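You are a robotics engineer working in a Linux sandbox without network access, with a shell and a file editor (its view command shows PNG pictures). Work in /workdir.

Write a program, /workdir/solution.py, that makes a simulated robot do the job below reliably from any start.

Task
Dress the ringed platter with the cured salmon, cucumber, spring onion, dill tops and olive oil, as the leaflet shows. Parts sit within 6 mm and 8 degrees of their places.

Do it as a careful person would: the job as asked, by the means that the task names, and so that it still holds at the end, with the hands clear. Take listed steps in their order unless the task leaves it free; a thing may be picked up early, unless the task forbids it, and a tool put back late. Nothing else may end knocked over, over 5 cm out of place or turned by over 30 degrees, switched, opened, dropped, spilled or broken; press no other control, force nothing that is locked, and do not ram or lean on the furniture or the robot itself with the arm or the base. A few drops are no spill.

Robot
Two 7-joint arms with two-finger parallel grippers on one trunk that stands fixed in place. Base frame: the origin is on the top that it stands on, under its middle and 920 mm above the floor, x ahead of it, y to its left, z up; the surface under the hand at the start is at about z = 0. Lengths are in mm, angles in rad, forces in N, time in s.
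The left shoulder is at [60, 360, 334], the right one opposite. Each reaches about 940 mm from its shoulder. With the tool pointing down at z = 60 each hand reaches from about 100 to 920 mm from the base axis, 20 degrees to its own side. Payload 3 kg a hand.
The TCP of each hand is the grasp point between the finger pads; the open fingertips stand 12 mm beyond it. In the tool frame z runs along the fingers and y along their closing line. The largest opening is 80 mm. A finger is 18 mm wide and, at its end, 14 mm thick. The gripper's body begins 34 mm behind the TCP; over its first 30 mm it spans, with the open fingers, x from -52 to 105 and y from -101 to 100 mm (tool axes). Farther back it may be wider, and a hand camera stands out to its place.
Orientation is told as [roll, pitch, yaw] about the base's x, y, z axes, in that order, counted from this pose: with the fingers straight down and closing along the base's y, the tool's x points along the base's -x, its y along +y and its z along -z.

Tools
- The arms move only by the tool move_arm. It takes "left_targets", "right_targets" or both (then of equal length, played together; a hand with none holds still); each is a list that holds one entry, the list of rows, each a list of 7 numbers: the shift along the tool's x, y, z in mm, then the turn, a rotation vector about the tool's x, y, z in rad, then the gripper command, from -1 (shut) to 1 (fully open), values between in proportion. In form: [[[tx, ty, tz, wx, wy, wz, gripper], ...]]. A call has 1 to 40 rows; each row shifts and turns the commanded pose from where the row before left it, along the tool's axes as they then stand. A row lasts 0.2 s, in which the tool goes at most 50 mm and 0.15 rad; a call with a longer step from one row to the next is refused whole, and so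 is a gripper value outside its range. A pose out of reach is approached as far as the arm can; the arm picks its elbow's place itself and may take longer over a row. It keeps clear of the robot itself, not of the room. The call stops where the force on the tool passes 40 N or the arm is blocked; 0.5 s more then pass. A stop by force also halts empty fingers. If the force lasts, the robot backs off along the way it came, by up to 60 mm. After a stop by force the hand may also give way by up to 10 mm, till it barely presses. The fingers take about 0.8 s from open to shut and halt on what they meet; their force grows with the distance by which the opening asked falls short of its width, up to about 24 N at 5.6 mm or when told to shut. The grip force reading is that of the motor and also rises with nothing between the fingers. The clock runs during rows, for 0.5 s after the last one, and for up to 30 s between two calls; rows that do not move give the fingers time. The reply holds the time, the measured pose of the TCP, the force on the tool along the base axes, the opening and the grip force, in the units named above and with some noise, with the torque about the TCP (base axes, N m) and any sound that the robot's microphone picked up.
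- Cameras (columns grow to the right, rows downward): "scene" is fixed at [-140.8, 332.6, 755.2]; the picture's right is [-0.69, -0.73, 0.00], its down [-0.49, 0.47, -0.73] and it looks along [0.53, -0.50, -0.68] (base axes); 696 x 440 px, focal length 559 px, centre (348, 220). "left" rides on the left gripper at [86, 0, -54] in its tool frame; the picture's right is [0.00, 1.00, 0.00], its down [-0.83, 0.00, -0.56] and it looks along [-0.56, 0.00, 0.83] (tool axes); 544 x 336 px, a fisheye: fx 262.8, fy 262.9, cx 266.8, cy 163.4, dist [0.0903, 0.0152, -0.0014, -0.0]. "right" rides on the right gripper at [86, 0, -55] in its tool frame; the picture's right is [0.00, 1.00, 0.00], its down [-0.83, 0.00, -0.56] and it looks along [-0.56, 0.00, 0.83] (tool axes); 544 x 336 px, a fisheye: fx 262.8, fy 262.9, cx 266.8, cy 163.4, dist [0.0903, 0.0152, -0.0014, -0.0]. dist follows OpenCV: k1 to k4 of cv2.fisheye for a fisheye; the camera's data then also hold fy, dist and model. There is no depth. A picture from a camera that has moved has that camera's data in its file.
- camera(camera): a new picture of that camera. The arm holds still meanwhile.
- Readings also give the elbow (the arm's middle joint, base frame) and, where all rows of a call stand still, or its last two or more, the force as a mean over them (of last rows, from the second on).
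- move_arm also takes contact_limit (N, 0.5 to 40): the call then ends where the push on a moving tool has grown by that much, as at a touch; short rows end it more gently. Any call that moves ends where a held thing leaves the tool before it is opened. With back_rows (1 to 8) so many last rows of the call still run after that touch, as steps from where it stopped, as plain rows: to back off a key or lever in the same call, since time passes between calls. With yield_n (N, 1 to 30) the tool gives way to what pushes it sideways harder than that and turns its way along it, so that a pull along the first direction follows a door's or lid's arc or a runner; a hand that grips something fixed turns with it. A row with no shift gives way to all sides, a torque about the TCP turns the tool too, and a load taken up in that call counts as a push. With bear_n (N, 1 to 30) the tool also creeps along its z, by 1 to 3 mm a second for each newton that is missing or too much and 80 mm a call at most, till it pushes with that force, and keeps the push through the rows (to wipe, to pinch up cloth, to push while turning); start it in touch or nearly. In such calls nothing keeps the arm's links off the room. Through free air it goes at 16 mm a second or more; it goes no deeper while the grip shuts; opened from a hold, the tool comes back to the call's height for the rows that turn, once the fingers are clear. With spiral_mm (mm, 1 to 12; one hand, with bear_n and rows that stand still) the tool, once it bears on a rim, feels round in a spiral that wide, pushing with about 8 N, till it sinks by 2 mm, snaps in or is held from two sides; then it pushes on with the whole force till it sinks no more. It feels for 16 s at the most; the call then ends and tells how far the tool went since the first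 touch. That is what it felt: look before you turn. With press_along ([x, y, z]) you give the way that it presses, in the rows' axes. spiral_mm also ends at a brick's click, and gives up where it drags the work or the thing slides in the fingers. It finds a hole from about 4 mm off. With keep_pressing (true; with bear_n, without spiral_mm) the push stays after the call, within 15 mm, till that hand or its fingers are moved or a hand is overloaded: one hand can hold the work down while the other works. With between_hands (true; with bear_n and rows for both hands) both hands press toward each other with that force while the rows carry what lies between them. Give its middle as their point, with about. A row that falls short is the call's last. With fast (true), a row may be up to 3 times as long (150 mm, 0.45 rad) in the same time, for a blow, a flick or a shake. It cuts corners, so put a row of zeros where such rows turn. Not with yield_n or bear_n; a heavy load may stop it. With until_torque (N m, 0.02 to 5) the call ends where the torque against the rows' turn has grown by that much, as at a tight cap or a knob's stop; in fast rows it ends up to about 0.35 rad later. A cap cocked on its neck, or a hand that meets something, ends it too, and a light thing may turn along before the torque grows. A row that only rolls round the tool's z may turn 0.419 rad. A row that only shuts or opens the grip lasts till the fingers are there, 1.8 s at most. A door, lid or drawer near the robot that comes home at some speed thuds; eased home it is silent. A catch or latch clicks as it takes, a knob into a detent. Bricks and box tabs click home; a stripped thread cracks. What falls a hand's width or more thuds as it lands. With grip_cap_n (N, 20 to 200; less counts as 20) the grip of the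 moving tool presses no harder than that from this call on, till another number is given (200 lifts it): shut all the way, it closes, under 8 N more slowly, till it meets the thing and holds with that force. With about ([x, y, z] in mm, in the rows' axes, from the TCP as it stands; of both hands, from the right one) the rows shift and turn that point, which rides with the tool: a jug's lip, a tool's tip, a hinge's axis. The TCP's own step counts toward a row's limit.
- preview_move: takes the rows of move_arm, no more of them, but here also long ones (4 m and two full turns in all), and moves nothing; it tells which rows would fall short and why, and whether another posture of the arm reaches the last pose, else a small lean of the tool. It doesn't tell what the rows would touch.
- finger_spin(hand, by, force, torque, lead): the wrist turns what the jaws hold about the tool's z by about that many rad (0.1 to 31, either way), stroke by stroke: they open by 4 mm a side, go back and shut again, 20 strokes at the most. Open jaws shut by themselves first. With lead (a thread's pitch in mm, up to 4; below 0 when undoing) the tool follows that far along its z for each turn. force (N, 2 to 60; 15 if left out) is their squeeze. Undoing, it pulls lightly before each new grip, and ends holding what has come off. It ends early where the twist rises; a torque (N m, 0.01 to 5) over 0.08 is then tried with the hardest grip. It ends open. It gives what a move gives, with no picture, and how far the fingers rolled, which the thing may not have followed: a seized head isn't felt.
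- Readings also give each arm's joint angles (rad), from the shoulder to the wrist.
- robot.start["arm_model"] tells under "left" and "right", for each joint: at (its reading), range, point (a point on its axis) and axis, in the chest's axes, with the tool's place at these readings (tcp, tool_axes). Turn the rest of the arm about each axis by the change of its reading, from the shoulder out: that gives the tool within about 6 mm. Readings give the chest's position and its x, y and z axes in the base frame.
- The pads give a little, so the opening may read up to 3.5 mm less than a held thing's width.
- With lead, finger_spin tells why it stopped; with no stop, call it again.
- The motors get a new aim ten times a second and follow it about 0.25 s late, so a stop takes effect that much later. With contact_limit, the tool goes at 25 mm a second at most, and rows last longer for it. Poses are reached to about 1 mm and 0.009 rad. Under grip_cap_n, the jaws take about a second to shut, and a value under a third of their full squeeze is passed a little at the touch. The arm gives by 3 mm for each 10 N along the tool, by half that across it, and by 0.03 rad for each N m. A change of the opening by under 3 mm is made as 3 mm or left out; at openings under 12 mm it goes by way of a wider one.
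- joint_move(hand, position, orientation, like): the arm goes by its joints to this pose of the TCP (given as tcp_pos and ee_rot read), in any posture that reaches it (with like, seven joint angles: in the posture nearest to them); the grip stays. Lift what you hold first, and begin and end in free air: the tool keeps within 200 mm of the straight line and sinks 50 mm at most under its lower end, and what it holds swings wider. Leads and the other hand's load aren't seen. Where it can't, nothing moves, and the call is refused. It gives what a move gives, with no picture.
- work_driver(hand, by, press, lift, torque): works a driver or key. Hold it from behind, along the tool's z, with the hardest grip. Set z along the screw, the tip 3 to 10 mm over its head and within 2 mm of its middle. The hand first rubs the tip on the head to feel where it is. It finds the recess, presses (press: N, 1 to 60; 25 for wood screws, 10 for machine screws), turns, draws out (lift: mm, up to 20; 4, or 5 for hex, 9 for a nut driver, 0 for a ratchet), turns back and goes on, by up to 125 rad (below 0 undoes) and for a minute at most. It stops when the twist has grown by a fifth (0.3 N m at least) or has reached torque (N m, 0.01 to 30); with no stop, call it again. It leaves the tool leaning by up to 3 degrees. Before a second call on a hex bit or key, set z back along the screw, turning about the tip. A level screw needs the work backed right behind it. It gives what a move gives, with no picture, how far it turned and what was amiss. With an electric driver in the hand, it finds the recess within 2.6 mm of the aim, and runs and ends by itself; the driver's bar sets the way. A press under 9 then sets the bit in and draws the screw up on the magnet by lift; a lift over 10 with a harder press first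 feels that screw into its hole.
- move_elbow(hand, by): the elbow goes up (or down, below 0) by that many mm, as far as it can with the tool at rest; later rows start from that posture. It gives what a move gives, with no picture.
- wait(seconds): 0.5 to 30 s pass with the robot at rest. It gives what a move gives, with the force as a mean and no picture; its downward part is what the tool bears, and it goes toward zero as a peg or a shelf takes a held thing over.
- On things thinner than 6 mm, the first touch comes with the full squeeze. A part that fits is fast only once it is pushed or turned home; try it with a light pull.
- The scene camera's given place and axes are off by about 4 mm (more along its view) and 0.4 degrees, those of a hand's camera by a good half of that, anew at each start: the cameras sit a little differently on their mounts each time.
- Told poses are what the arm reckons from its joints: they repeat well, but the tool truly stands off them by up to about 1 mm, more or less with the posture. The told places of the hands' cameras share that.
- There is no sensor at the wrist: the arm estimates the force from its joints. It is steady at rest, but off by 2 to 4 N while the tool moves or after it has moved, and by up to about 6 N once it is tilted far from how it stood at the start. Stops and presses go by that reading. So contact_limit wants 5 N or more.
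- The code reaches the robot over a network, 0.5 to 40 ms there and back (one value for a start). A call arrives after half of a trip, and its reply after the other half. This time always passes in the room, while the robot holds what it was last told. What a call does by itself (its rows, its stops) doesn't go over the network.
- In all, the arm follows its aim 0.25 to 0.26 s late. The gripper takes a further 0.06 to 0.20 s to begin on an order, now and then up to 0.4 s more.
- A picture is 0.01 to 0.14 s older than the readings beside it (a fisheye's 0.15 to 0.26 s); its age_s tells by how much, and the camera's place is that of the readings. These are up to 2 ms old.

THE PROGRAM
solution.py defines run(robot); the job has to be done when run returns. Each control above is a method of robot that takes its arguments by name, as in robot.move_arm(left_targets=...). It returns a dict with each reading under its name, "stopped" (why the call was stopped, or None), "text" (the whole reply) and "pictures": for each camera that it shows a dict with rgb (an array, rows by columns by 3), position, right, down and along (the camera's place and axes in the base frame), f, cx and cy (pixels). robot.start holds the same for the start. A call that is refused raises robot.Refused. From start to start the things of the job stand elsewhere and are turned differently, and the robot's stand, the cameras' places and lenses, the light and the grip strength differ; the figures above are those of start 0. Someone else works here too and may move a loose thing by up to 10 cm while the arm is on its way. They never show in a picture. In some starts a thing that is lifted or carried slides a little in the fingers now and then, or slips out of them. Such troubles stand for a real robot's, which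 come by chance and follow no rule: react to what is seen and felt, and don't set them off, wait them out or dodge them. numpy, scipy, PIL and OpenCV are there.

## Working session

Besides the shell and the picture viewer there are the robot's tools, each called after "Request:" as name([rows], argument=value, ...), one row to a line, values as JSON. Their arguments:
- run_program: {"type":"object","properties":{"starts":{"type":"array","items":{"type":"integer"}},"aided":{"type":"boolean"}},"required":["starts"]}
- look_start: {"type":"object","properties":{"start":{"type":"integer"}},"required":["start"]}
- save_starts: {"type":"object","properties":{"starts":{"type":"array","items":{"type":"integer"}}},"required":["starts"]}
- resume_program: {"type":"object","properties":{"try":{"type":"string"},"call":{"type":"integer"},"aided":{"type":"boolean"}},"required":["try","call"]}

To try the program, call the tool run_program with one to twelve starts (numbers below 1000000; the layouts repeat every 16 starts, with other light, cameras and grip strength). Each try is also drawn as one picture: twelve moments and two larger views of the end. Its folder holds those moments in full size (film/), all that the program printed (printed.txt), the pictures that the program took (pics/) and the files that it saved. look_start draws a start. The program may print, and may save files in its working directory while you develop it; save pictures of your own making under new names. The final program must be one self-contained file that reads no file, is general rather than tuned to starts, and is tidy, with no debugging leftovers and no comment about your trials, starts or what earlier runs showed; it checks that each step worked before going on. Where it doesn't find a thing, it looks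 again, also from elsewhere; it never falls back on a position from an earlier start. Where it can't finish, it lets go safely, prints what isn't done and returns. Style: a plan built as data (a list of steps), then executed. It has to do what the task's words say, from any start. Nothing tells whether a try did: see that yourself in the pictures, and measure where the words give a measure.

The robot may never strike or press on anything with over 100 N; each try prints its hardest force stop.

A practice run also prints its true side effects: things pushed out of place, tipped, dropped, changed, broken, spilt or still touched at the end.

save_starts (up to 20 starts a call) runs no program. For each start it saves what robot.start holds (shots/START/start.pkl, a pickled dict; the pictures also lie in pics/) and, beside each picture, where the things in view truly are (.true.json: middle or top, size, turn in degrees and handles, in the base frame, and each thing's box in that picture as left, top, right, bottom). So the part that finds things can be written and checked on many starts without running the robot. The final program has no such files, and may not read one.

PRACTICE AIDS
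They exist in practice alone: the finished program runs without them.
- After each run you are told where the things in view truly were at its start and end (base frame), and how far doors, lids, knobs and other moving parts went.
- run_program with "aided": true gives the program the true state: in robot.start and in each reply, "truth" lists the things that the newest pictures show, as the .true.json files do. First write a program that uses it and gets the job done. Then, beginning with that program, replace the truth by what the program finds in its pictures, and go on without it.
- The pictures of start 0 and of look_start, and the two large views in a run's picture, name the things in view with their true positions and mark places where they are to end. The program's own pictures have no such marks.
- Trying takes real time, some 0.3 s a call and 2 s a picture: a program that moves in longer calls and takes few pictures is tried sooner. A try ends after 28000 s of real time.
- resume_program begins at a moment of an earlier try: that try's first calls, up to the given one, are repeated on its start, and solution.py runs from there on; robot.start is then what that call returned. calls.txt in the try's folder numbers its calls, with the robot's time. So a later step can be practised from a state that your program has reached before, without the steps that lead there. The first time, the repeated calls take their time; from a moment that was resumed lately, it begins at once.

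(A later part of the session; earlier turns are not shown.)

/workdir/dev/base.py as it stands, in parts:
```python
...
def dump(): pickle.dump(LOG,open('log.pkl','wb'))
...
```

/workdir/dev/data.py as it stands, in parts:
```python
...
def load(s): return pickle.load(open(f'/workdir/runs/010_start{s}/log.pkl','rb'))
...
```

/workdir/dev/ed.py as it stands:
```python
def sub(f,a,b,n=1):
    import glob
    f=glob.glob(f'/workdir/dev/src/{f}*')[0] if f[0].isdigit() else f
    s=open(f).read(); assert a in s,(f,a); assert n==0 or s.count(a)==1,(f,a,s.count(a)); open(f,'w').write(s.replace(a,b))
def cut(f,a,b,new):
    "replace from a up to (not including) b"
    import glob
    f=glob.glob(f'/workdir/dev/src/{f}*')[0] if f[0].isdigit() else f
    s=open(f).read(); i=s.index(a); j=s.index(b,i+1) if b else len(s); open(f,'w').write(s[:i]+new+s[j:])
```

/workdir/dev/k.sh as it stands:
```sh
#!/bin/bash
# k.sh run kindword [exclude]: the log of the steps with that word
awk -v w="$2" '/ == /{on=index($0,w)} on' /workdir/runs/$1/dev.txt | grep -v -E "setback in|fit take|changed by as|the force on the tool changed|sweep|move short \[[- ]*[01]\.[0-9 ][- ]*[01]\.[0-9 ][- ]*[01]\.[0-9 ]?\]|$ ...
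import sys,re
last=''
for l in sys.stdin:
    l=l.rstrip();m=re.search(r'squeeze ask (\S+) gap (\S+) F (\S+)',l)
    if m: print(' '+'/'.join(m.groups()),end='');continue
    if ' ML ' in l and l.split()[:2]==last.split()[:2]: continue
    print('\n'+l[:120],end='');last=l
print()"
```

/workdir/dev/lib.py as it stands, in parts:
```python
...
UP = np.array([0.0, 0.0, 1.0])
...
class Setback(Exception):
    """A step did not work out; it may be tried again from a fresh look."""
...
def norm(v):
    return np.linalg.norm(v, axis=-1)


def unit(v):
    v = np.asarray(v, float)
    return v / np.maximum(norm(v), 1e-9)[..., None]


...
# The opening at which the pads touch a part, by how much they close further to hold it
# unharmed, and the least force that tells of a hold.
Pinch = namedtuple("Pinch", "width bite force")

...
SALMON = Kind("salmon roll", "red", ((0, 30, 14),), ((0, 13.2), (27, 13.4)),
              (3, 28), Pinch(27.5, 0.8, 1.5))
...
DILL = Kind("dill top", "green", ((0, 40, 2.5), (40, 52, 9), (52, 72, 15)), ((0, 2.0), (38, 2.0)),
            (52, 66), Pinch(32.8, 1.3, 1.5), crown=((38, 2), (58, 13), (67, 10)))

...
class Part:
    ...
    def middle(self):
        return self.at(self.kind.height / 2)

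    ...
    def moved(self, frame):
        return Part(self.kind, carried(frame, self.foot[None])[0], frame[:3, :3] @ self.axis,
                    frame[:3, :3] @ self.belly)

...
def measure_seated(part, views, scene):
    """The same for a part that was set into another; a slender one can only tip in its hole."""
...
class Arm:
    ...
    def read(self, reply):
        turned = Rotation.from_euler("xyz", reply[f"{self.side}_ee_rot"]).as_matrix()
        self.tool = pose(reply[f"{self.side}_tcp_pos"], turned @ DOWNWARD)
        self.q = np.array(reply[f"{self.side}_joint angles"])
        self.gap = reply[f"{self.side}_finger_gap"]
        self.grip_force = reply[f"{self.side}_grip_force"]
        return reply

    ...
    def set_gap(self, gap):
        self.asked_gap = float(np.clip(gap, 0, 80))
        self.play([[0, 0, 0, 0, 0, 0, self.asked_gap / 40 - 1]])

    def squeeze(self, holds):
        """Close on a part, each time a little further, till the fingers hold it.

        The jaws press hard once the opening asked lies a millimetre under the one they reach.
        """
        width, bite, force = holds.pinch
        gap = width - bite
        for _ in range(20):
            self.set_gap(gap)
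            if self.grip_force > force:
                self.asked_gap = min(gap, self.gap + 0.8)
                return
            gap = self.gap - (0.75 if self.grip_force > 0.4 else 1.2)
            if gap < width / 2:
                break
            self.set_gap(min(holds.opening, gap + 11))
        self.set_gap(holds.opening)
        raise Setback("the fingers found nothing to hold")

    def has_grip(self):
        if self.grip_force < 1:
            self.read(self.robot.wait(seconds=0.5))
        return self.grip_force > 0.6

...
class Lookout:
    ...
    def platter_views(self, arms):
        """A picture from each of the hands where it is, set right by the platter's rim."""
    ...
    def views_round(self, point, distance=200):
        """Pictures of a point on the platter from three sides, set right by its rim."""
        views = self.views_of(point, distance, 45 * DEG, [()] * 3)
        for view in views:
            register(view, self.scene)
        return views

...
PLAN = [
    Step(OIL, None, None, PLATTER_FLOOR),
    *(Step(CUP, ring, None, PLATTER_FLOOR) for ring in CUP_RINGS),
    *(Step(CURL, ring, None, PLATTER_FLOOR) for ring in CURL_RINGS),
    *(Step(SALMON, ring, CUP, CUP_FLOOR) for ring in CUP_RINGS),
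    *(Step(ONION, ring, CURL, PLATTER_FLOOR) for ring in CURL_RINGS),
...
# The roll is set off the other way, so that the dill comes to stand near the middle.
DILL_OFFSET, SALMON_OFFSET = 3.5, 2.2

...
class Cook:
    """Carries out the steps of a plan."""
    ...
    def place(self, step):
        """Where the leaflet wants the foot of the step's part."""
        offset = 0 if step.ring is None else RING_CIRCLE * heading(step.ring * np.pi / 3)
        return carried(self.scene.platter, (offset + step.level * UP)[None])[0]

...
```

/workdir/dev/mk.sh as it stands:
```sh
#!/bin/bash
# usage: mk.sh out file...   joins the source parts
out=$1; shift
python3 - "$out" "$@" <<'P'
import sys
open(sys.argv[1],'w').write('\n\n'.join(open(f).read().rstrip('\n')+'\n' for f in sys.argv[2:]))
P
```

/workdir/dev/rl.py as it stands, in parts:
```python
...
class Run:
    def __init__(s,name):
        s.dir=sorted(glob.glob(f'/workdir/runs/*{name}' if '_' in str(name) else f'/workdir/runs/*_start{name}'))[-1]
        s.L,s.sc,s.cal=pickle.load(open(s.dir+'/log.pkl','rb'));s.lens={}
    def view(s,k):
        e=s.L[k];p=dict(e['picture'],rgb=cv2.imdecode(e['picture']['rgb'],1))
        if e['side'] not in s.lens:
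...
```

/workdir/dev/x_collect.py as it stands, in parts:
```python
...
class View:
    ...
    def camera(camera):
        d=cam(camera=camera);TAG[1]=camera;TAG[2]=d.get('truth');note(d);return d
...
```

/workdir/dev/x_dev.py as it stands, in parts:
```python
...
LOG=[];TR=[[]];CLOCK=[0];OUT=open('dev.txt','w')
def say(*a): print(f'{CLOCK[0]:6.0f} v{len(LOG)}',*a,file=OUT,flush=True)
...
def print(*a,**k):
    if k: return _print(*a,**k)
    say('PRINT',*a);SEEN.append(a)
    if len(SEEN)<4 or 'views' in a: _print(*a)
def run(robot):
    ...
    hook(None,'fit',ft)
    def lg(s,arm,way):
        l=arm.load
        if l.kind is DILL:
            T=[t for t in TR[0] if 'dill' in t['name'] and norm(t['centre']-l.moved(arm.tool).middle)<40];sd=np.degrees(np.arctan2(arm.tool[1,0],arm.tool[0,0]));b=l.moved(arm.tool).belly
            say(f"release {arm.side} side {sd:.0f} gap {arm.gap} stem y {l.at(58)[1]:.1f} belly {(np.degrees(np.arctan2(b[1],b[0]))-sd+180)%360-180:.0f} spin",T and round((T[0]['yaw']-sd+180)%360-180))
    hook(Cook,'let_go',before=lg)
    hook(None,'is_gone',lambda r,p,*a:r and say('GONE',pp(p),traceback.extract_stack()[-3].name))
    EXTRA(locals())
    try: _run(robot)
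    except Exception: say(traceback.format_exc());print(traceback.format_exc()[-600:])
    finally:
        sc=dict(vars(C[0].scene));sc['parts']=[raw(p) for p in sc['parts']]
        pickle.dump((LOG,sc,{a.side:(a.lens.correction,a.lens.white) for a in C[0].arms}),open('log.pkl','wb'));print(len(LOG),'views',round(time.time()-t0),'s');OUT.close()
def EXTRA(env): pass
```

View /workdir/v/a.png

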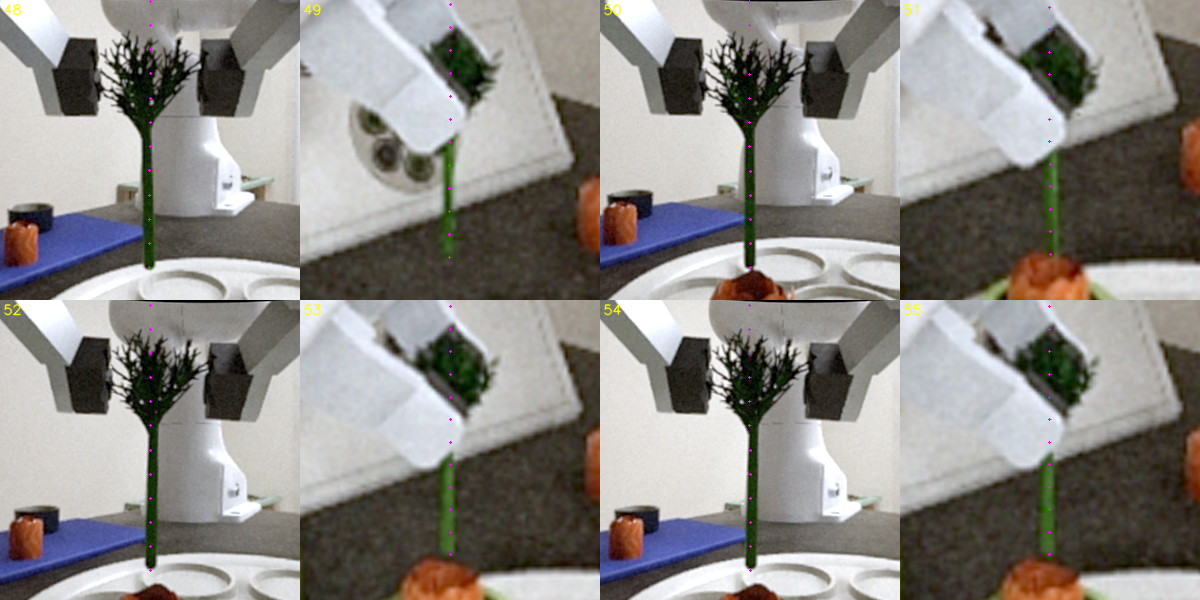

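```bash
cd /workdir/runs; ls | tr '\n' ' '; echo; grep -l grip_cap_n */solution.py | tr '\n' ' '; echo; ls /workdir; ls /workdir/dev | tr '\n' ' '; grep -h -A0 "grip_cap_n" */solution.py | sort | uniq -c | cut -c1-200
```

```text
003_start0 004_start0 005_start7 006_start10 007_start0 008_start14 009_start0 009_start6 010_start16 010_start18 010_start19 010_start22 010_start23 010_start24 010_start25 010_start27 010_start28 010_start30 011_start3 011_start5 012_start1 012_start3 012_start5 013_start3 014_start3 015_start3 016_start3 017_start3 018_start1 018_start10 018_start13 018_start3 019_start10 020_start10 021_start10 022_start10 023_start13 024_start13 025_start13 026_start32 026_start34 026_start38 026_start39 026_start40 026_start41 026_start43 026_start46 027_start38 028_start46 029_start40 030_start1 030_start10 030_start13 030_start16 030_start19 030_start3 030_start30 030_start5 031_start1 031_start10 031_start19 031_start5 032_start1 032_start10 032_start16 032_start19 032_start5 033_start48 033_start50 033_start52 033_start54 033_start55 033_start56 033_start57 033_start59 033_start60 033_start63 
016_start3/solution.py 
dev
pics
runs
shots
solution.py
start0
tr.py
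v
base.py c.sh cam.py d.sh data.py ed.py fake.py k.sh kin0.py kin1.py lib.py mk.sh mont.py rl.py show.py sim.py src t1.py t10.py t11.py t12.py t13.py t14.py t15.py t16.py t17.py t18.py t19.py t2.py t20.py t21.py t22.py t23.py t24.py t25.py t26.py t27.py t3.py t4.py t5.py t6.py t7.py t8.py t9.py topmap.py x_cal.py x_cal2.py x_collect.py x_dev.py x_dill.py       1                         ('cap',[(0,a)],dict(grip_cap_n=20))):
```

```bash
cd /workdir/runs; for r in 033*; do ../dev/k.sh $r dill inspect | grep -E "^v[0-9]+ plan|slipped|left the tool|release.*spin -?[0-9]" | sed -E 's/^v[0-9]+ //; s/cost [0-9.]+ //; s/ w 3.*( [0-9.]+\/[0-9.]+\/[0-9.]+) *$/\1/; s/side.*gap/gap/; s/ stem.*spin/ sp/' | cut -c1-70 >/dev/null; done
python3 - <<'E'
import re,glob
for f in sorted(glob.glob('/workdir/runs/033*/dev.txt')):
    on=False;out=[];last=None
    for l in open(f):
        if ' == ' in l: on='dill' in l
        if not on: continue
        m=re.search(r'plan (\w)\w+ (\w{4})\w* cost \S+ lean (\S+) axis (\S+)',l)
        if m: out.append(['S' if m[2]=='Seat' else 'o',m[4],'',''])
        m=re.search(r'squeeze ask (\S+) gap (\S+) F (\S+)',l)
        if m: out[-1][2]=f'{m[2]}/{m[3]}'
        if 'PRINT' in l and 'slipped' in l: out[-1][3]+='SLIP'
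        if 'PRINT' in l and 'shifted' in l: out[-1][3]+='sh'
    print(f[-10:-8],' '.join(f'{a}{b}:{c}{d}' for a,b,c,d in out))
E
```

```text
48 o-77:25.8/27.2 S-54:29.6/6.3 o-78:27.4/26.6SLIP o-78:29.6/1.9 S-42:28.9/6.3 S-42:30.8/2.1
50 o-73:25.7/5.1 S-42:29.8/4.6sh o-73:30.4/21.2SLIP o-73:32.3/4.8 S-36:28.2/22.1 o73:26.4/2.3 S-42:31.3/1.9SLIP
52 o-90:27.3/6.4 S-42:26.4/30.4 S-6:27.0/2.6 o77:28.7/1.9 S-36:29.6/6.1 S6:29.3/6.7sh S-30:24.9/3.1sh o-90:32.5/6.2 S-42:29.6/6.3
54 o90:26.8/1.8 S-36:31.2/1.7
55 o73:30.8/31.5SLIP o73:29.8/28.3SLIP o-73:32.6/2.3 S-36:30.6/1.6 S6:22.6/3.6sh S-6:28.4/7.1 S-54:29.6/6.0shsh S-48:29.6/6.5 S0:26.2/2.1sh S12:25.2/5.6 S12:28.1/7.1
56 o-73:29.5/29.5SLIP o-73:32.2/6.2 S-36:30.7/1.7 o-77:31.9/2.5 S-30:30.6/2.3 S-48:29.8/6.5
57 o-102:24.4/9.7SLIP S-42:29.5/6.2 S0:26.9/2.7 o114:25.3/1.7 S-42:24.9/5.5sh S-42:27.2/24.3SLIP S-48:29.1/6.0
59 o-73:26.3/2.8 S-54:29.7/5.1 o77:29.1/26.1 S-36:30.2/2.3 S-24:30.0/1.7
60 o-73:26.4/1.8 S-42:27.9/6.1 S-42:30.6/2.4 S-42:30.3/2.8
63 S-54:30.8/1.8 S12:29.6/2.2SLIP S-54:29.6/7.4 S-42:27.7/26.5SLIP S-42:30.8/1.8 o-90:25.5/6.3 S-42:29.6/6.2 S-42:30.4/2.8SLIP o64: o-90:
```

```bash
cd /workdir/runs; ls 026_start32 027_start38 028_start46 029_start40 018_start3; for f in 026*/dev.txt 027*/dev.txt 028*/dev.txt; do [ -f $f ] && awk -v f=$f '/ == /{k=$5} /squeeze/{if($NF>9) s=s" "k":"$NF} END{print f,s}' $f; done; grep -n -i -B2 -A12 "cap" 016_start3/solution.py | tail -50 | cut -c1-200; cat 016_start3/printed.txt | cut -c1-200 | head -20
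```

```text
018_start3:
calls.txt
dev.txt
film.png
log.pkl
printed.txt
solution.py

026_start32:
calls.txt
dev.txt
film.png
printed.txt
solution.py

027_start38:
calls.txt
film.png
printed.txt
solution.py

028_start46:
calls.txt
film.png
printed.txt
solution.py

029_start40:
calls.txt
film.png
printed.txt
solution.py
026_start32/dev.txt  olive:17.5 cucumber:9.7 cucumber:9.6 salmon:18.3 spring:15.4 spring:15.8
026_start34/dev.txt  olive:19.0 cucumber:9.8 cucumber:9.3 spring:15.1
026_start38/dev.txt  olive:9.1 spring:9.5 spring:9.2
026_start39/dev.txt  olive:16.6 cucumber:10.3 salmon:14.5 spring:10.9 spring:11.3 dill:19.3 dill:19.0
026_start40/dev.txt  olive:20.1 cucumber:9.6 salmon:11.6
026_start41/dev.txt  olive:18.4 cucumber:9.2 salmon:10.0
026_start43/dev.txt  olive:18.3 spring:10.9 spring:10.9
026_start46/dev.txt  olive:16.5 cucumber:10.0 salmon:14.0 spring:11.3 spring:11.6 spring:11.1
11-    for name,rows,k in (('moving',[(-.3,a),(.3,a)],{}),('moving6',[(-.3,a),(.3,a)]*3,{}),
12-                        ('ramp',[(.05*(-1)**i,x) for i,x in enumerate([33,31,30,29,28,27.5,27,26.5,26,25.5,25,25])],{}),
13:                        ('cap',[(0,a)],dict(grip_cap_n=20))):
14-        print(name,end=': ')
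15-        for i in range(4):
16-            g(rows,**k);w();o()
17-        print()
moving: 24.1 3.9 LEFT | w 24.1 4.0 || 24.1 3.8 LEFT | w 24.1 3.7 || 24.5 3.4 LEFT | w 24.5 4.0 || 25.2 2.3  | w 25.2 2.4 || 
moving6: 24.1 3.9 LEFT | w 24.1 3.6 || 24.1 4.0 LEFT | w 24.1 3.7 || 24.5 3.0 LEFT | w 24.5 3.5 || 25.2 1.9  | w 25.2 2.7 || 
ramp: 24.8 2.3 LEFT | w 24.8 3.0 || 24.8 3.0  | w 24.8 2.5 || 24.8 2.8  | w 24.8 3.5 || 25.2 2.3  | w 25.2 2.9 || 
cap: 24.1 4.4  | w 24.1 4.4 || 25.2 0.0  | w 25.2 0.1 || 26.2 0.1  | w 26.2 0.1 || 26.2 0.1  | w 26.2 0.0 || 
```

```bash
cd /workdir/dev; cat > /tmp/e.py <<'E'
from ed import *
cut('60','        width, bite, force = holds.pinch\n','    def has_grip','''        width, bite, least, most = holds.pinch
        gap = width - bite
        for _ in range(30):
            self.set_gap(gap)
            if least < self.grip_force < most:
                self.asked_gap = min(gap, self.gap + 0.8)
                return
            if self.grip_force >= most:
                gap += 0.5
            else:
                gap = min(gap - 0.2, self.gap - (0.7 if self.grip_force > 0.25 else 1.0))
            if gap < width / 2:
                break
            self.set_gap(min(holds.opening, gap + 11))
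        self.set_gap(holds.opening)
        raise Setback("the fingers found nothing to hold")

''')
sub('30','''unharmed, and the least force that tells of a hold.
Pinch = namedtuple("Pinch", "width bite force")''','''unharmed, and between which forces it is held well.
Pinch = namedtuple("Pinch", "width bite least most", defaults=[np.inf])''')
sub('30','Pinch(32.8, 1.3, 1.5)','Pinch(32.8, 1.3, 3.0, 12.0)')
sub('85','DILL_OFFSET, SALMON_OFFSET = 3.5, 2.2','DILL_OFFSET, SALMON_OFFSET = 4.0, 2.2')
E
PYTHONPATH=. python3 /tmp/e.py
python3 - <<'E'
s=open('x_dev.py').read()
s=s.replace("pickle.dump((LOG,sc,{a.side:(a.lens.correction,a.lens.white) for a in C[0].arms}),open('log.pkl','wb'));",
"pickle.dump((LOG[:70],sc,{a.side:(a.lens.correction,a.lens.white) for a in C[0].arms}),open('log.pkl','wb'));[pickle.dump(LOG[i:i+70],open(f'log_{i:03d}.pkl','wb')) for i in range(70,len(LOG),70)];")
s=s.replace("""        if l.kind is DILL:
            T=[""","""        if l.kind is DILL:
            if l.moved(arm.tool).tilt<.3: say('before',state(arm))
            T=[""")
s=s.replace("    def lg(s,arm,way):","""    def state(arm,p=None):
        if p is None: robot.camera(camera=arm.other.side);p=arm.load.moved(arm.tool)
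        T=[t for t in TR[0] if norm((np.array(t['centre'])-p.middle)[:2])<20];b=unit(p.belly*[1,1,0]);F=np.array([b,np.cross(UP,b)])
        d=[t for t in T if 'dill' in t['name']];s=[t for t in T if 'salmon' in t['name']]
        o=min((C[0].place(q) for q in PLAN[1:]),key=lambda q:norm((q-p.middle)[:2]))
        return ' '.join(f"{t['name'][0]} T{t['tilt']} {F@(t['centre']-o)} z{t['centre'][2]:.0f}" for t in d+s)
    def vf(s,part,step,w):
        if part.kind in (SALMON,DILL):
            V=s.lookout.platter_views(w);V=s.lookout.views_round(part.middle)
            if part.kind is DILL: say('after',state(None,part))
            ok=measure_seated(part,V,s.scene)
            if part.kind is DILL: part.foot=np.r_[part.middle[:2],18];part.axis=UP
            if not ok: raise Setback('it does not sit in its place')
            part.step=step
        else: vf0(s,part,step,w)
    vf0=Cook.verify;Cook.verify=vf
    def lg(s,arm,way):""")
open('x_dev.py','w').write(s)
s=open('rl.py').read()
s=s.replace(";s.lens={}\n",";s.lens={}\n        for f in sorted(glob.glob(s.dir+'/log_*.pkl')): s.L+=pickle.load(open(f,'rb'))\n",1)
open('rl.py','w').write(s)
E
./mk.sh lib.py src/*.py; ./mk.sh ../solution.py src/*.py x_dev.py; python3 -c "import ast;ast.parse(open('../solution.py').read())"; grep -n "pinch" src/*.py | cut -c1-140; df -h /workdir | tail -1
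```

```text
src/30_scene.py:16:    pinch: Pinch
src/60_arm.py:271:        width, bite, least, most = holds.pinch
src/70_grasp.py:8:Holds = namedtuple("Holds", "frames costs pinch opening")
src/70_grasp.py:13:def side_holds(kind, span, pinch, spare, pitches, offsets):
src/70_grasp.py:27:    return Holds(frames[keep], costs[keep], pinch, pinch.width + spare)
src/70_grasp.py:33:        return side_holds(kind, kind.handle, kind.pinch, 14.0, range(-54, 19, 6), range(-4, 5, 2))
src/70_grasp.py:34:    return side_holds(kind, kind.handle, kind.pinch, 10.0, range(-60, 61, 6), range(-8, 9, 4))
src/70_grasp.py:38:    return side_holds(kind, kind.handle, kind.pinch, 10.0, range(-90, 91, 6), range(-8, 9, 4))
src/70_grasp.py:49:    pinch = kind.pinch._replace(width=kind.pinch.width + 2)
src/70_grasp.py:50:    return Holds(np.array(frames), np.array(costs), pinch, pinch.width + 5)
src/70_grasp.py:66:    pinch = kind.pinch._replace(width=kind.height + 1)
src/70_grasp.py:67:    return Holds(frames, 2 + norm(frames[:, :2, 3]) / 7, pinch, kind.height + 10.0)
/dev/vda        252G  2.4G   79G   3% /
```

Request:
run_program(starts=[65,66,67,68,69,71,73,75,76,77,79], aided=true)

```text
start 65: the program ran to its end; ended at 1404 s after 1032 calls; force stops 0; side effects: none; picture: runs/034_start65/film.png
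truly, at the start (base frame, mm): ringed platter middle [350.0, -120.0, 7.0], turned -90.0 degrees; salmon roll middle [248.0, -438.0, 15.0], turned 76.0 degrees; dill top middle [548.0, 189.0, 6.0], turned 168.0 degrees; cucumber ribbon curl middle [273.0, 159.0, 22.0], turned -90.0 degrees; spring onion brush middle [495.0, 138.0, 37.0], turned -90.0 degrees; dill top middle [393.0, 139.0, 6.0], turned 6.0 degrees; cucumber ribbon curl middle [337.0, 94.0, 14.0], turned -174.0 degrees; spring onion brush middle [495.0, 74.0, 37.0], turned -90.0 degrees; cucumber cup middle [420.0, 41.0, 13.0], turned -56.0 degrees; salmon roll middle [242.0, -323.0, 23.0], turned -83.0 degrees; dill top middle [512.0, -203.0, 6.0], turned -102.0 degrees; cucumber ribbon curl middle [378.0, -281.0, 22.0], turned 80.0 degrees; spring onion brush middle [495.0, 10.0, 37.0], turned -90.0 degrees; olive oil dish middle [447.0, -310.0, 14.0], turned 7.0 degrees; garnish block middle [495.0, 90.0, 12.0], turned -90.0 degrees; leaflet middle [663.0, -141.0, 133.0], turned -89.0 degrees
truly, at the end (base frame, mm): ringed platter middle [350.0, -120.0, 7.0], turned -90.0 degrees; cucumber cup middle [316.0, -62.0, 22.0], turned 63.0 degrees; salmon roll middle [318.0, -178.0, 33.0], turned 115.0 degrees; dill top middle [314.0, -174.0, 54.0], turned 170.0 degrees; cucumber ribbon curl middle [384.0, -179.0, 23.0], turned -146.0 degrees; spring onion brush middle [384.0, -179.0, 41.0], turned -119.0 degrees; cucumber cup middle [317.0, -179.0, 22.0], turned -130.0 degrees; salmon roll middle [417.0, -119.0, 33.0], turned -149.0 degrees; dill top middle [311.0, -63.0, 54.0], turned -140.0 degrees; cucumber ribbon curl middle [385.0, -61.0, 23.0], turned -136.0 degrees; spring onion brush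 middle [282.0, -120.0, 41.0], turned -103.0 degrees; cucumber cup middle [418.0, -120.0, 22.0], turned -48.0 degrees; salmon roll middle [316.0, -62.0, 33.0], turned 10.0 degrees; dill top middle [412.0, -116.0, 54.0], turned 179.0 degrees; cucumber ribbon curl middle [281.0, -121.0, 23.0], turned 69.0 degrees; spring onion brush middle [384.0, -61.0, 41.0], turned -69.0 degrees
215 views 2593 s

start 66: the program ran to its end; ended at 1773 s after 1258 calls; force stops 0; side effects: none; picture: runs/034_start66/film.png
truly, at the start (base frame, mm): ringed platter middle [350.0, -70.0, 7.0], turned -90.0 degrees; cucumber cup middle [212.0, 209.0, 21.0], turned -90.0 degrees; salmon roll middle [175.0, -121.0, 15.0], turned 57.0 degrees; dill top middle [621.0, 189.0, 6.0], turned -107.0 degrees; cucumber ribbon curl middle [189.0, -43.0, 14.0], turned 118.0 degrees; spring onion brush middle [477.0, 207.0, 37.0], turned -88.0 degrees; cucumber cup middle [380.0, 193.0, 13.0], turned -138.0 degrees; salmon roll middle [413.0, -228.0, 14.0], turned -81.0 degrees; dill top middle [504.0, -18.0, 6.0], turned 155.0 degrees; cucumber ribbon curl middle [273.0, 145.0, 22.0], turned -20.0 degrees; spring onion brush middle [479.0, 143.0, 37.0], turned -88.0 degrees; cucumber cup middle [212.0, 81.0, 21.0], turned -40.0 degrees; salmon roll middle [495.0, -94.0, 15.0], turned 44.0 degrees; dill top middle [504.0, -151.0, 6.0], turned -12.0 degrees; cucumber ribbon curl middle [273.0, 81.0, 22.0], turned 50.0 degrees; spring onion brush middle [481.0, 79.0, 37.0], turned -88.0 degrees
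truly, at the end (base frame, mm): ringed platter middle [350.0, -70.0, 7.0], turned -90.0 degrees; cucumber cup middle [316.0, -130.0, 22.0], turned 56.0 degrees; salmon roll middle [318.0, -13.0, 33.0], turned 170.0 degrees; dill top middle [319.0, -124.0, 54.0], turned 84.0 degrees; cucumber ribbon curl middle [282.0, -71.0, 23.0], turned 134.0 degrees; spring onion brush middle [384.0, -131.0, 41.0], turned -110.0 degrees; cucumber cup middle [318.0, -11.0, 22.0], turned -109.0 degrees; salmon roll middle [317.0, -129.0, 33.0], turned 95.0 degrees; dill top middle [316.0, -15.0, 54.0], turned -140.0 degrees; cucumber ribbon curl middle [384.0, -11.0, 23.0], turned -9.0 degrees; spring onion brush middle [282.0, -71.0, 41.0], turned 47.0 degrees; cucumber cup middle [419.0, -69.0, 22.0], turned -87.0 degrees; salmon roll middle [419.0, -69.0, 33.0], turned 54.0 degrees; dill top middle [414.0, -72.0, 53.0], turned -111.0 degrees; cucumber ribbon curl middle [384.0, -130.0, 23.0], turned -26.0 degrees; spring onion brush middle [383.0, -11.0, 41.0], turned -100.0 degrees
the dill top on ring 1: the right arm stopped (right hand): the held thing left the tool; the commanded pose is now the measured one
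the dill top on ring 5: it does not sit in its place
262 views 3227 s

start 67: the program ran to its end; ended at 1364 s after 1012 calls; force stops 0; side effects: none; picture: runs/034_start67/film.png
truly, at the start (base frame, mm): ringed platter middle [346.0, -125.0, 7.0], turned -90.0 degrees; cucumber cup middle [424.0, 61.0, 13.0], turned 153.0 degrees; salmon roll middle [481.0, -317.0, 15.0], turned -171.0 degrees; dill top middle [588.0, 167.0, 6.0], turned -166.0 degrees; cucumber ribbon curl middle [432.0, 153.0, 14.0], turned -95.0 degrees; spring onion brush middle [495.0, 138.0, 37.0], turned -90.0 degrees; cucumber cup middle [212.0, 95.0, 21.0], turned -65.0 degrees; salmon roll middle [235.0, -407.0, 23.0], turned 20.0 degrees; dill top middle [359.0, 98.0, 6.0], turned -152.0 degrees; cucumber ribbon curl middle [313.0, 158.0, 19.0], turned -178.0 degrees; spring onion brush middle [495.0, 74.0, 37.0], turned -90.0 degrees; cucumber cup middle [212.0, 31.0, 21.0], turned -40.0 degrees; salmon roll middle [316.0, -367.0, 23.0], turned -130.0 degrees; dill top middle [356.0, 30.0, 6.0], turned -147.0 degrees; cucumber ribbon curl middle [175.0, -90.0, 14.0], turned -85.0 degrees; spring onion brush middle [495.0, 10.0, 37.0], turned -90.0 degrees
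truly, at the end (base frame, mm): ringed platter middle [346.0, -125.0, 7.0], turned -90.0 degrees; cucumber cup middle [415.0, -124.0, 22.0], turned 178.0 degrees; salmon roll middle [415.0, -126.0, 33.0], turned -138.0 degrees; dill top middle [310.0, -184.0, 54.0], turned -151.0 degrees; cucumber ribbon curl middle [381.0, -184.0, 23.0], turned -103.0 degrees; spring onion brush middle [382.0, -184.0, 41.0], turned -98.0 degrees; cucumber cup middle [313.0, -183.0, 22.0], turned 63.0 degrees; salmon roll middle [314.0, -182.0, 33.0], turned -61.0 degrees; dill top middle [309.0, -67.0, 54.0], turned -140.0 degrees; cucumber ribbon curl middle [279.0, -124.0, 23.0], turned 107.0 degrees; spring onion brush middle [279.0, -124.0, 41.0], turned -94.0 degrees; cucumber cup middle [314.0, -65.0, 22.0], turned -46.0 degrees; salmon roll middle [314.0, -66.0, 33.0], turned 138.0 degrees; dill top middle [412.0, -129.0, 54.0], turned -121.0 degrees; cucumber ribbon curl middle [380.0, -66.0, 23.0], turned -46.0 degrees; spring onion brush middle [380.0, -66.0, 41.0], turned -75.0 degrees
219 views 2555 s

start 68: the program ran to its end; ended at 1558 s after 1185 calls; force stops 0; side effects: none; picture: runs/034_start68/film.png
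truly, at the start (base frame, mm): ringed platter middle [350.0, -120.0, 7.0], turned -90.0 degrees; cucumber cup middle [212.0, 159.0, 21.0], turned -90.0 degrees; dill top middle [630.0, 136.0, 6.0], turned -85.0 degrees; cucumber ribbon curl middle [379.0, 67.0, 14.0], turned -179.0 degrees; spring onion brush middle [495.0, 138.0, 37.0], turned -90.0 degrees; cucumber cup middle [212.0, 95.0, 21.0], turned -65.0 degrees; dill top middle [518.0, -60.0, 6.0], turned 107.0 degrees; cucumber ribbon curl middle [189.0, -140.0, 14.0], turned -68.0 degrees; spring onion brush middle [495.0, 74.0, 37.0], turned -90.0 degrees; cucumber cup middle [183.0, 3.0, 21.0], turned -160.0 degrees; salmon roll middle [271.0, -439.0, 15.0], turned 116.0 degrees; dill top middle [442.0, 192.0, 6.0], turned -34.0 degrees; cucumber ribbon curl middle [311.0, 50.0, 20.0], turned -58.0 degrees; spring onion brush middle [495.0, 10.0, 37.0], turned -90.0 degrees; olive oil dish middle [460.0, -323.0, 14.0], turned -127.0 degrees; garnish block middle [495.0, 90.0, 12.0], turned -90.0 degrees
truly, at the end (base frame, mm): ringed platter middle [350.0, -120.0, 7.0], turned -90.0 degrees; cucumber cup middle [317.0, -179.0, 22.0], turned -129.0 degrees; salmon roll middle [419.0, -120.0, 33.0], turned -40.0 degrees; dill top middle [630.0, 136.0, 6.0], turned -85.0 degrees; cucumber ribbon curl middle [384.0, -62.0, 23.0], turned 174.0 degrees; spring onion brush middle [385.0, -178.0, 41.0], turned -119.0 degrees; cucumber cup middle [318.0, -61.0, 22.0], turned -145.0 degrees; salmon roll middle [318.0, -60.0, 33.0], turned 105.0 degrees; dill top middle [415.0, -123.0, 54.0], turned -120.0 degrees; cucumber ribbon curl middle [281.0, -120.0, 23.0], turned 162.0 degrees; spring onion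 brush middle [282.0, -120.0, 41.0], turned -105.0 degrees; cucumber cup middle [419.0, -120.0, 22.0], turned 98.0 degrees; salmon roll middle [318.0, -178.0, 33.0], turned 173.0 degrees; dill top middle [316.0, -62.0, 54.0], turned -141.0 degrees; cucumber ribbon curl middle [384.0, -178.0, 23.0], turned 127.0 degrees; spring onion brush middle [384.0, -61.0, 41.0], turned -85.0 degrees
the dill top on ring 5: no hand can take the dill top where it is
the dill top on ring 5: no hand can take the dill top where it is
the dill top on ring 5: no hand can take the dill top where it is
239 views 2732 s

start 69: the program ran to its end; ended at 1459 s after 1065 calls; force stops 0; side effects: none; picture: runs/034_start69/film.png
truly, at the start (base frame, mm): ringed platter middle [350.0, -120.0, 7.0], turned -90.0 degrees; cucumber cup middle [363.0, 144.0, 13.0], turned 175.0 degrees; salmon roll middle [179.0, -99.0, 15.0], turned 8.0 degrees; dill top middle [428.0, 150.0, 6.0], turned -105.0 degrees; cucumber ribbon curl middle [409.0, 71.0, 14.0], turned 41.0 degrees; spring onion brush middle [495.0, 138.0, 37.0], turned -90.0 degrees; cucumber cup middle [191.0, 129.0, 21.0], turned 127.0 degrees; salmon roll middle [176.0, -186.0, 15.0], turned -40.0 degrees; dill top middle [591.0, 118.0, 6.0], turned 120.0 degrees; cucumber ribbon curl middle [273.0, 95.0, 22.0], turned -20.0 degrees; spring onion brush middle [495.0, 74.0, 37.0], turned -90.0 degrees; cucumber cup middle [212.0, 31.0, 21.0], turned -40.0 degrees; salmon roll middle [514.0, -208.0, 15.0], turned 169.0 degrees; dill top middle [443.0, -309.0, 6.0], turned -94.0 degrees; cucumber ribbon curl middle [273.0, 31.0, 22.0], turned 50.0 degrees; spring onion brush middle [495.0, 10.0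, 37.0], turned -90.0 degrees
truly, at the end (base frame, mm): ringed platter middle [350.0, -120.0, 7.0], turned -90.0 degrees; cucumber cup middle [317.0, -179.0, 22.0], turned 163.0 degrees; salmon roll middle [319.0, -62.0, 33.0], turned 40.0 degrees; dill top middle [314.0, -63.0, 54.0], turned -141.0 degrees; cucumber ribbon curl middle [384.0, -62.0, 23.0], turned 81.0 degrees; spring onion brush middle [383.0, -180.0, 41.0], turned -115.0 degrees; cucumber cup middle [317.0, -61.0, 22.0], turned 146.0 degrees; salmon roll middle [317.0, -178.0, 33.0], turned -39.0 degrees; dill top middle [311.0, -177.0, 53.0], turned -161.0 degrees; cucumber ribbon curl middle [382.0, -179.0, 23.0], turned -42.0 degrees; spring onion brush middle [283.0, -121.0, 41.0], turned -80.0 degrees; cucumber cup middle [419.0, -120.0, 22.0], turned -84.0 degrees; salmon roll middle [419.0, -118.0, 33.0], turned -176.0 degrees; dill top middle [414.0, -117.0, 54.0], turned 179.0 degrees; cucumber ribbon curl middle [282.0, -120.0, 23.0], turned 36.0 degrees; spring onion brush middle [385.0, -63.0, 41.0], turned -89.0 degrees
237 views 2656 s

start 71: the program did not end by itself; ended at 946 s after 693 calls; force stops 0; side effects: bites onion1 is still touched; picture: runs/034_start71/film.png
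truly, at the start (base frame, mm): ringed platter middle [350.0, -120.0, 7.0], turned -90.0 degrees; cucumber cup middle [212.0, 159.0, 21.0], turned -90.0 degrees; salmon roll middle [425.0, -298.0, 14.0], turned 92.0 degrees; dill top middle [506.0, 168.0, 41.0], turned -94.0 degrees; cucumber ribbon curl middle [341.0, 154.0, 14.0], turned -17.0 degrees; spring onion brush middle [506.0, 140.0, 37.0], turned -93.0 degrees; cucumber cup middle [212.0, 95.0, 21.0], turned -65.0 degrees; salmon roll middle [498.0, -376.0, 15.0], turned 55.0 degrees; dill top middle [434.0, 158.0, 6.0], turned 5.0 degrees; cucumber ribbon curl middle [418.0, 63.0, 14.0], turned -52.0 degrees; spring onion brush middle [503.0, 76.0, 37.0], turned -93.0 degrees; cucumber cup middle [187.0, -82.0, 13.0], turned -96.0 degrees; salmon roll middle [502.0, -220.0, 15.0], turned -72.0 degrees; dill top middle [598.0, 103.0, 6.0], turned -131.0 degrees; cucumber ribbon curl middle [175.0, -183.0, 14.0], turned 128.0 degrees; spring onion brush middle [499.0, 12.0, 37.0], turned -93.0 degrees
truly, at the end (base frame, mm): ringed platter middle [350.0, -120.0, 7.0], turned -90.0 degrees; cucumber cup middle [315.0, -179.0, 22.0], turned -134.0 degrees; salmon roll middle [318.0, -61.0, 33.0], turned -136.0 degrees; dill top middle [506.0, 168.0, 41.0], turned -94.0 degrees; cucumber ribbon curl middle [384.0, -179.0, 23.0], turned -103.0 degrees; spring onion brush middle [506.0, 140.0, 37.0], turned -93.0 degrees; cucumber cup middle [316.0, -60.0, 22.0], turned -83.0 degrees; salmon roll middle [316.0, -179.0, 33.0], turned -121.0 degrees; dill top middle [434.0, 158.0, 6.0], turned 5.0 degrees; cucumber ribbon curl middle [385.0, -61.0, 23.0], turned -54.0 degrees; spring onion brush middle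 [282.0, -120.0, 97.0], turned -79.0 degrees; cucumber cup middle [419.0, -120.0, 22.0], turned -102.0 degrees; salmon roll middle [420.0, -119.0, 33.0], turned -59.0 degrees; dill top middle [598.0, 103.0, 6.0], turned -131.0 degrees; cucumber ribbon curl middle [281.0, -121.0, 23.0], turned 131.0 degrees; spring onion brush middle [385.0, -61.0, 41.0], turned -87.0 degrees

start 73: the program ran to its end; ended at 1601 s after 1179 calls; force stops 0; side effects: none; picture: runs/034_start73/film.png
truly, at the start (base frame, mm): ringed platter middle [350.0, -220.0, 7.0], turned -90.0 degrees; cucumber cup middle [212.0, 59.0, 21.0], turned -90.0 degrees; salmon roll middle [510.0, -367.0, 15.0], turned -37.0 degrees; dill top middle [598.0, 102.0, 6.0], turned 103.0 degrees; cucumber ribbon curl middle [389.0, -32.0, 14.0], turned 86.0 degrees; spring onion brush middle [495.0, 38.0, 37.0], turned -90.0 degrees; cucumber cup middle [176.0, -227.0, 13.0], turned -109.0 degrees; salmon roll middle [191.0, -299.0, 15.0], turned -73.0 degrees; dill top middle [466.0, 70.0, 22.0], turned 31.0 degrees; cucumber ribbon curl middle [313.0, -13.0, 19.0], turned 60.0 degrees; spring onion brush middle [495.0, -26.0, 37.0], turned -90.0 degrees; cucumber cup middle [212.0, -69.0, 21.0], turned -40.0 degrees; salmon roll middle [277.0, -538.0, 14.0], turned -179.0 degrees; dill top middle [596.0, 14.0, 6.0], turned -180.0 degrees; cucumber ribbon curl middle [516.0, -184.0, 14.0], turned 109.0 degrees; spring onion brush middle [495.0, -90.0, 37.0], turned -90.0 degrees
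truly, at the end (base frame, mm): ringed platter middle [350.0, -220.0, 7.0], turned -90.0 degrees; cucumber cup middle [316.0, -279.0, 22.0], turned -4.0 degrees; salmon roll middle [417.0, -219.0, 33.0], turned -16.0 degrees; dill top middle [312.0, -278.0, 54.0], turned -161.0 degrees; cucumber ribbon curl middle [383.0, -161.0, 23.0], turned 125.0 degrees; spring onion brush middle [383.0, -278.0, 41.0], turned -96.0 degrees; cucumber cup middle [419.0, -219.0, 22.0], turned 70.0 degrees; salmon roll middle [317.0, -163.0, 33.0], turned -33.0 degrees; dill top middle [413.0, -216.0, 54.0], turned 163.0 degrees; cucumber ribbon curl middle [282.0, -221.0, 23.0], turned 60.0 degrees; spring onion brush middle [283.0, -221.0, 41.0], turned 64.0 degrees; cucumber cup middle [317.0, -162.0, 22.0], turned -135.0 degrees; salmon roll middle [317.0, -279.0, 33.0], turned -120.0 degrees; dill top middle [312.0, -165.0, 54.0], turned -141.0 degrees; cucumber ribbon curl middle [383.0, -278.0, 23.0], turned 131.0 degrees; spring onion brush middle [384.0, -161.0, 41.0], turned -90.0 degrees
the dill top on ring 1: it has shifted in the fingers
the dill top on ring 1: it has shifted in the fingers
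255 views 2843 s

start 75: the program ran to its end; ended at 1603 s after 1247 calls; force stops 0; side effects: none; picture: runs/034_start75/film.png
truly, at the start (base frame, mm): ringed platter middle [350.0, -220.0, 7.0], turned -90.0 degrees; cucumber cup middle [196.0, 31.0, 21.0], turned -169.0 degrees; salmon roll middle [350.0, -542.0, 14.0], turned 3.0 degrees; dill top middle [573.0, 15.0, 6.0], turned 115.0 degrees; cucumber ribbon curl middle [353.0, 33.0, 14.0], turned -81.0 degrees; spring onion brush middle [495.0, 38.0, 37.0], turned -90.0 degrees; cucumber cup middle [276.0, 9.0, 21.0], turned 79.0 degrees; dill top middle [440.0, -62.0, 6.0], turned 118.0 degrees; cucumber ribbon curl middle [200.0, -157.0, 14.0], turned 91.0 degrees; spring onion brush middle [495.0, -26.0, 37.0], turned -90.0 degrees; cucumber cup middle [362.0, -41.0, 13.0], turned 128.0 degrees; salmon roll middle [462.0, -452.0, 15.0], turned -171.0 degrees; dill top middle [423.0, 42.0, 6.0], turned 20.0 degrees; cucumber ribbon curl middle [273.0, -69.0, 22.0], turned 50.0 degrees; spring onion brush middle [495.0, -90.0, 37.0], turned -90.0 degrees; olive oil dish middle [510.0, -228.0, 14.0], turned 127.0 degrees
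truly, at the end (base frame, mm): ringed platter middle [350.0, -220.0, 7.0], turned -90.0 degrees; cucumber cup middle [317.0, -279.0, 22.0], turned -35.0 degrees; salmon roll middle [316.0, -280.0, 33.0], turned 82.0 degrees; dill top middle [312.0, -280.0, 54.0], turned -165.0 degrees; cucumber ribbon curl middle [384.0, -278.0, 23.0], turned -145.0 degrees; spring onion brush middle [383.0, -278.0, 41.0], turned -110.0 degrees; cucumber cup middle [316.0, -161.0, 22.0], turned 89.0 degrees; salmon roll middle [316.0, -161.0, 33.0], turned -97.0 degrees; dill top middle [413.0, -223.0, 54.0], turned -129.0 degrees; cucumber ribbon curl middle [282.0, -220.0, 23.0], turned 119.0 degrees; spring onion brush middle [282.0, -219.0, 41.0], turned 44.0 degrees; cucumber cup middle [418.0, -219.0, 22.0], turned 105.0 degrees; salmon roll middle [418.0, -221.0, 33.0], turned -146.0 degrees; dill top middle [314.0, -163.0, 54.0], turned -150.0 degrees; cucumber ribbon curl middle [383.0, -161.0, 23.0], turned 8.0 degrees; spring onion brush middle [383.0, -162.0, 41.0], turned -85.0 degrees
the salmon roll on ring 1: the right arm stopped (right hand): the held thing left the tool; the commanded pose is now the measured one
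235 views 2826 s

start 76: the program ran to its end; ended at 1481 s after 1080 calls; force stops 0; side effects: none; picture: runs/034_start76/film.png
truly, at the start (base frame, mm): ringed platter middle [350.0, -120.0, 7.0], turned -90.0 degrees; cucumber cup middle [200.0, 109.0, 21.0], turned -49.0 degrees; salmon roll middle [507.0, -298.0, 15.0], turned 121.0 degrees; dill top middle [516.0, 168.0, 6.0], turned 99.0 degrees; cucumber ribbon curl middle [380.0, 63.0, 14.0], turned -10.0 degrees; spring onion brush middle [462.0, 175.0, 37.0], turned -93.0 degrees; cucumber cup middle [173.0, -143.0, 13.0], turned -145.0 degrees; salmon roll middle [171.0, -268.0, 15.0], turned -4.0 degrees; dill top middle [516.0, -126.0, 6.0], turned 144.0 degrees; cucumber ribbon curl middle [299.0, 79.0, 22.0], turned 3.0 degrees; spring onion brush middle [458.0, 111.0, 37.0], turned -93.0 degrees; cucumber cup middle [287.0, 150.0, 21.0], turned 56.0 degrees; salmon roll middle [412.0, -271.0, 23.0], turned 45.0 degrees; dill top middle [384.0, 148.0, 6.0], turned -38.0 degrees; cucumber ribbon curl middle [189.0, -61.0, 14.0], turned 24.0 degrees; spring onion brush middle [455.0, 47.0, 37.0], turned -93.0 degrees
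truly, at the end (base frame, mm): ringed platter middle [350.0, -120.0, 7.0], turned -90.0 degrees; cucumber cup middle [317.0, -60.0, 22.0], turned -51.0 degrees; salmon roll middle [317.0, -60.0, 33.0], turned 168.0 degrees; dill top middle [312.0, -177.0, 53.0], turned -161.0 degrees; cucumber ribbon curl middle [385.0, -61.0, 23.0], turned 25.0 degrees; spring onion brush middle [385.0, -179.0, 41.0], turned -105.0 degrees; cucumber cup middle [420.0, -119.0, 22.0], turned -22.0 degrees; salmon roll middle [318.0, -179.0, 33.0], turned -45.0 degrees; dill top middle [413.0, -121.0, 54.0], turned -121.0 degrees; cucumber ribbon curl middle [385.0, -179.0, 23.0], turned -37.0 degrees; spring onion brush middle [282.0, -120.0, 41.0], turned -103.0 degrees; cucumber cup middle [316.0, -179.0, 22.0], turned 7.0 degrees; salmon roll middle [419.0, -119.0, 33.0], turned 60.0 degrees; dill top middle [313.0, -60.0, 54.0], turned -150.0 degrees; cucumber ribbon curl middle [281.0, -119.0, 23.0], turned -6.0 degrees; spring onion brush middle [385.0, -61.0, 41.0], turned -94.0 degrees
the salmon roll on ring 3: the fingers met something on their way to the salmon roll
the dill top on ring 1: the right arm stopped (right hand): the held thing left the tool; the commanded pose is now the measured one
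the dill top on ring 1: the right hand cannot set its part down as it holds it
228 views 2723 s

start 77: the program ran to its end; ended at 1431 s after 1038 calls; force stops 0; side effects: none; picture: runs/034_start77/film.png
truly, at the start (base frame, mm): ringed platter middle [350.0, -120.0, 7.0], turned -90.0 degrees; cucumber cup middle [212.0, 159.0, 21.0], turned -90.0 degrees; salmon roll middle [183.0, -313.0, 23.0], turned -119.0 degrees; dill top middle [596.0, 86.0, 6.0], turned 79.0 degrees; cucumber ribbon curl middle [420.0, 134.0, 14.0], turned 51.0 degrees; spring onion brush middle [495.0, 138.0, 37.0], turned -90.0 degrees; cucumber cup middle [212.0, 95.0, 21.0], turned -65.0 degrees; salmon roll middle [426.0, -305.0, 15.0], turned 102.0 degrees; dill top middle [339.0, 148.0, 6.0], turned 43.0 degrees; cucumber ribbon curl middle [394.0, 53.0, 14.0], turned -173.0 degrees; spring onion brush middle [495.0, 74.0, 37.0], turned -90.0 degrees; cucumber cup middle [189.0, -72.0, 13.0], turned -80.0 degrees; salmon roll middle [512.0, -102.0, 15.0], turned 33.0 degrees; dill top middle [612.0, 193.0, 6.0], turned 138.0 degrees; cucumber ribbon curl middle [320.0, 43.0, 18.0], turned -99.0 degrees; spring onion brush middle [495.0, 10.0, 37.0], turned -90.0 degrees
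truly, at the end (base frame, mm): ringed platter middle [350.0, -120.0, 7.0], turned -90.0 degrees; cucumber cup middle [317.0, -179.0, 22.0], turned -130.0 degrees; salmon roll middle [319.0, -179.0, 33.0], turned 169.0 degrees; dill top middle [596.0, 86.0, 6.0], turned 79.0 degrees; cucumber ribbon curl middle [385.0, -178.0, 23.0], turned 34.0 degrees; spring onion brush middle [385.0, -179.0, 41.0], turned -129.0 degrees; cucumber cup middle [318.0, -60.0, 22.0], turned -70.0 degrees; salmon roll middle [319.0, -61.0, 33.0], turned 126.0 degrees; dill top middle [415.0, -115.0, 54.0], turned 179.0 degrees; cucumber ribbon curl middle [384.0, -60.0, 23.0], turned -154.0 degrees; spring onion brush middle [282.0, -119.0, 41.0], turned -100.0 degrees; cucumber cup middle [420.0, -120.0, 22.0], turned -131.0 degrees; salmon roll middle [419.0, -118.0, 33.0], turned 58.0 degrees; dill top middle [313.0, -60.0, 54.0], turned -151.0 degrees; cucumber ribbon curl middle [282.0, -119.0, 23.0], turned 91.0 degrees; spring onion brush middle [384.0, -60.0, 41.0], turned -84.0 degrees
the dill top on ring 1: no hand can take the dill top where it is
the dill top on ring 5: no hand can take the dill top where it is
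the dill top on ring 5: no hand can take the dill top where it is
232 views 2680 s

start 79: the program ran to its end; ended at 1548 s after 1137 calls; force stops 0; side effects: none; picture: runs/034_start79/film.png
truly, at the start (base frame, mm): ringed platter middle [350.0, -120.0, 7.0], turned -90.0 degrees; cucumber cup middle [212.0, 159.0, 21.0], turned -90.0 degrees; salmon roll middle [489.0, -283.0, 15.0], turned -1.0 degrees; dill top middle [593.0, 116.0, 6.0], turned 75.0 degrees; cucumber ribbon curl middle [280.0, 130.0, 22.0], turned -177.0 degrees; spring onion brush middle [498.0, 138.0, 37.0], turned -89.0 degrees; cucumber cup middle [386.0, 153.0, 13.0], turned 90.0 degrees; salmon roll middle [260.0, -343.0, 23.0], turned -169.0 degrees; dill top middle [397.0, 70.0, 6.0], turned 69.0 degrees; cucumber ribbon curl middle [180.0, -173.0, 14.0], turned 61.0 degrees; spring onion brush middle [499.0, 74.0, 37.0], turned -89.0 degrees; cucumber cup middle [187.0, 45.0, 21.0], turned 44.0 degrees; salmon roll middle [444.0, -300.0, 15.0], turned 175.0 degrees; dill top middle [525.0, -221.0, 6.0], turned -118.0 degrees; cucumber ribbon curl middle [312.0, 47.0, 20.0], turned -11.0 degrees; spring onion brush middle [501.0, 10.0, 37.0], turned -89.0 degrees
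truly, at the end (base frame, mm): ringed platter middle [350.0, -120.0, 7.0], turned -90.0 degrees; cucumber cup middle [317.0, -179.0, 22.0], turned -147.0 degrees; salmon roll middle [417.0, -121.0, 33.0], turned 3.0 degrees; dill top middle [315.0, -181.0, 54.0], turned -150.0 degrees; cucumber ribbon curl middle [383.0, -178.0, 23.0], turned 143.0 degrees; spring onion brush middle [383.0, -178.0, 41.0], turned -117.0 degrees; cucumber cup middle [419.0, -121.0, 22.0], turned 53.0 degrees; salmon roll middle [317.0, -179.0, 33.0], turned 78.0 degrees; dill top middle [314.0, -65.0, 54.0], turned -111.0 degrees; cucumber ribbon curl middle [283.0, -120.0, 23.0], turned -99.0 degrees; spring onion brush middle [284.0, -120.0, 41.0], turned -88.0 degrees; cucumber cup middle [316.0, -61.0, 22.0], turned -54.0 degrees; salmon roll middle [318.0, -62.0, 33.0], turned -151.0 degrees; dill top middle [414.0, -124.0, 54.0], turned -120.0 degrees; cucumber ribbon curl middle [384.0, -60.0, 23.0], turned 55.0 degrees; spring onion brush middle [385.0, -61.0, 41.0], turned -81.0 degrees
243 views 2830 s
```

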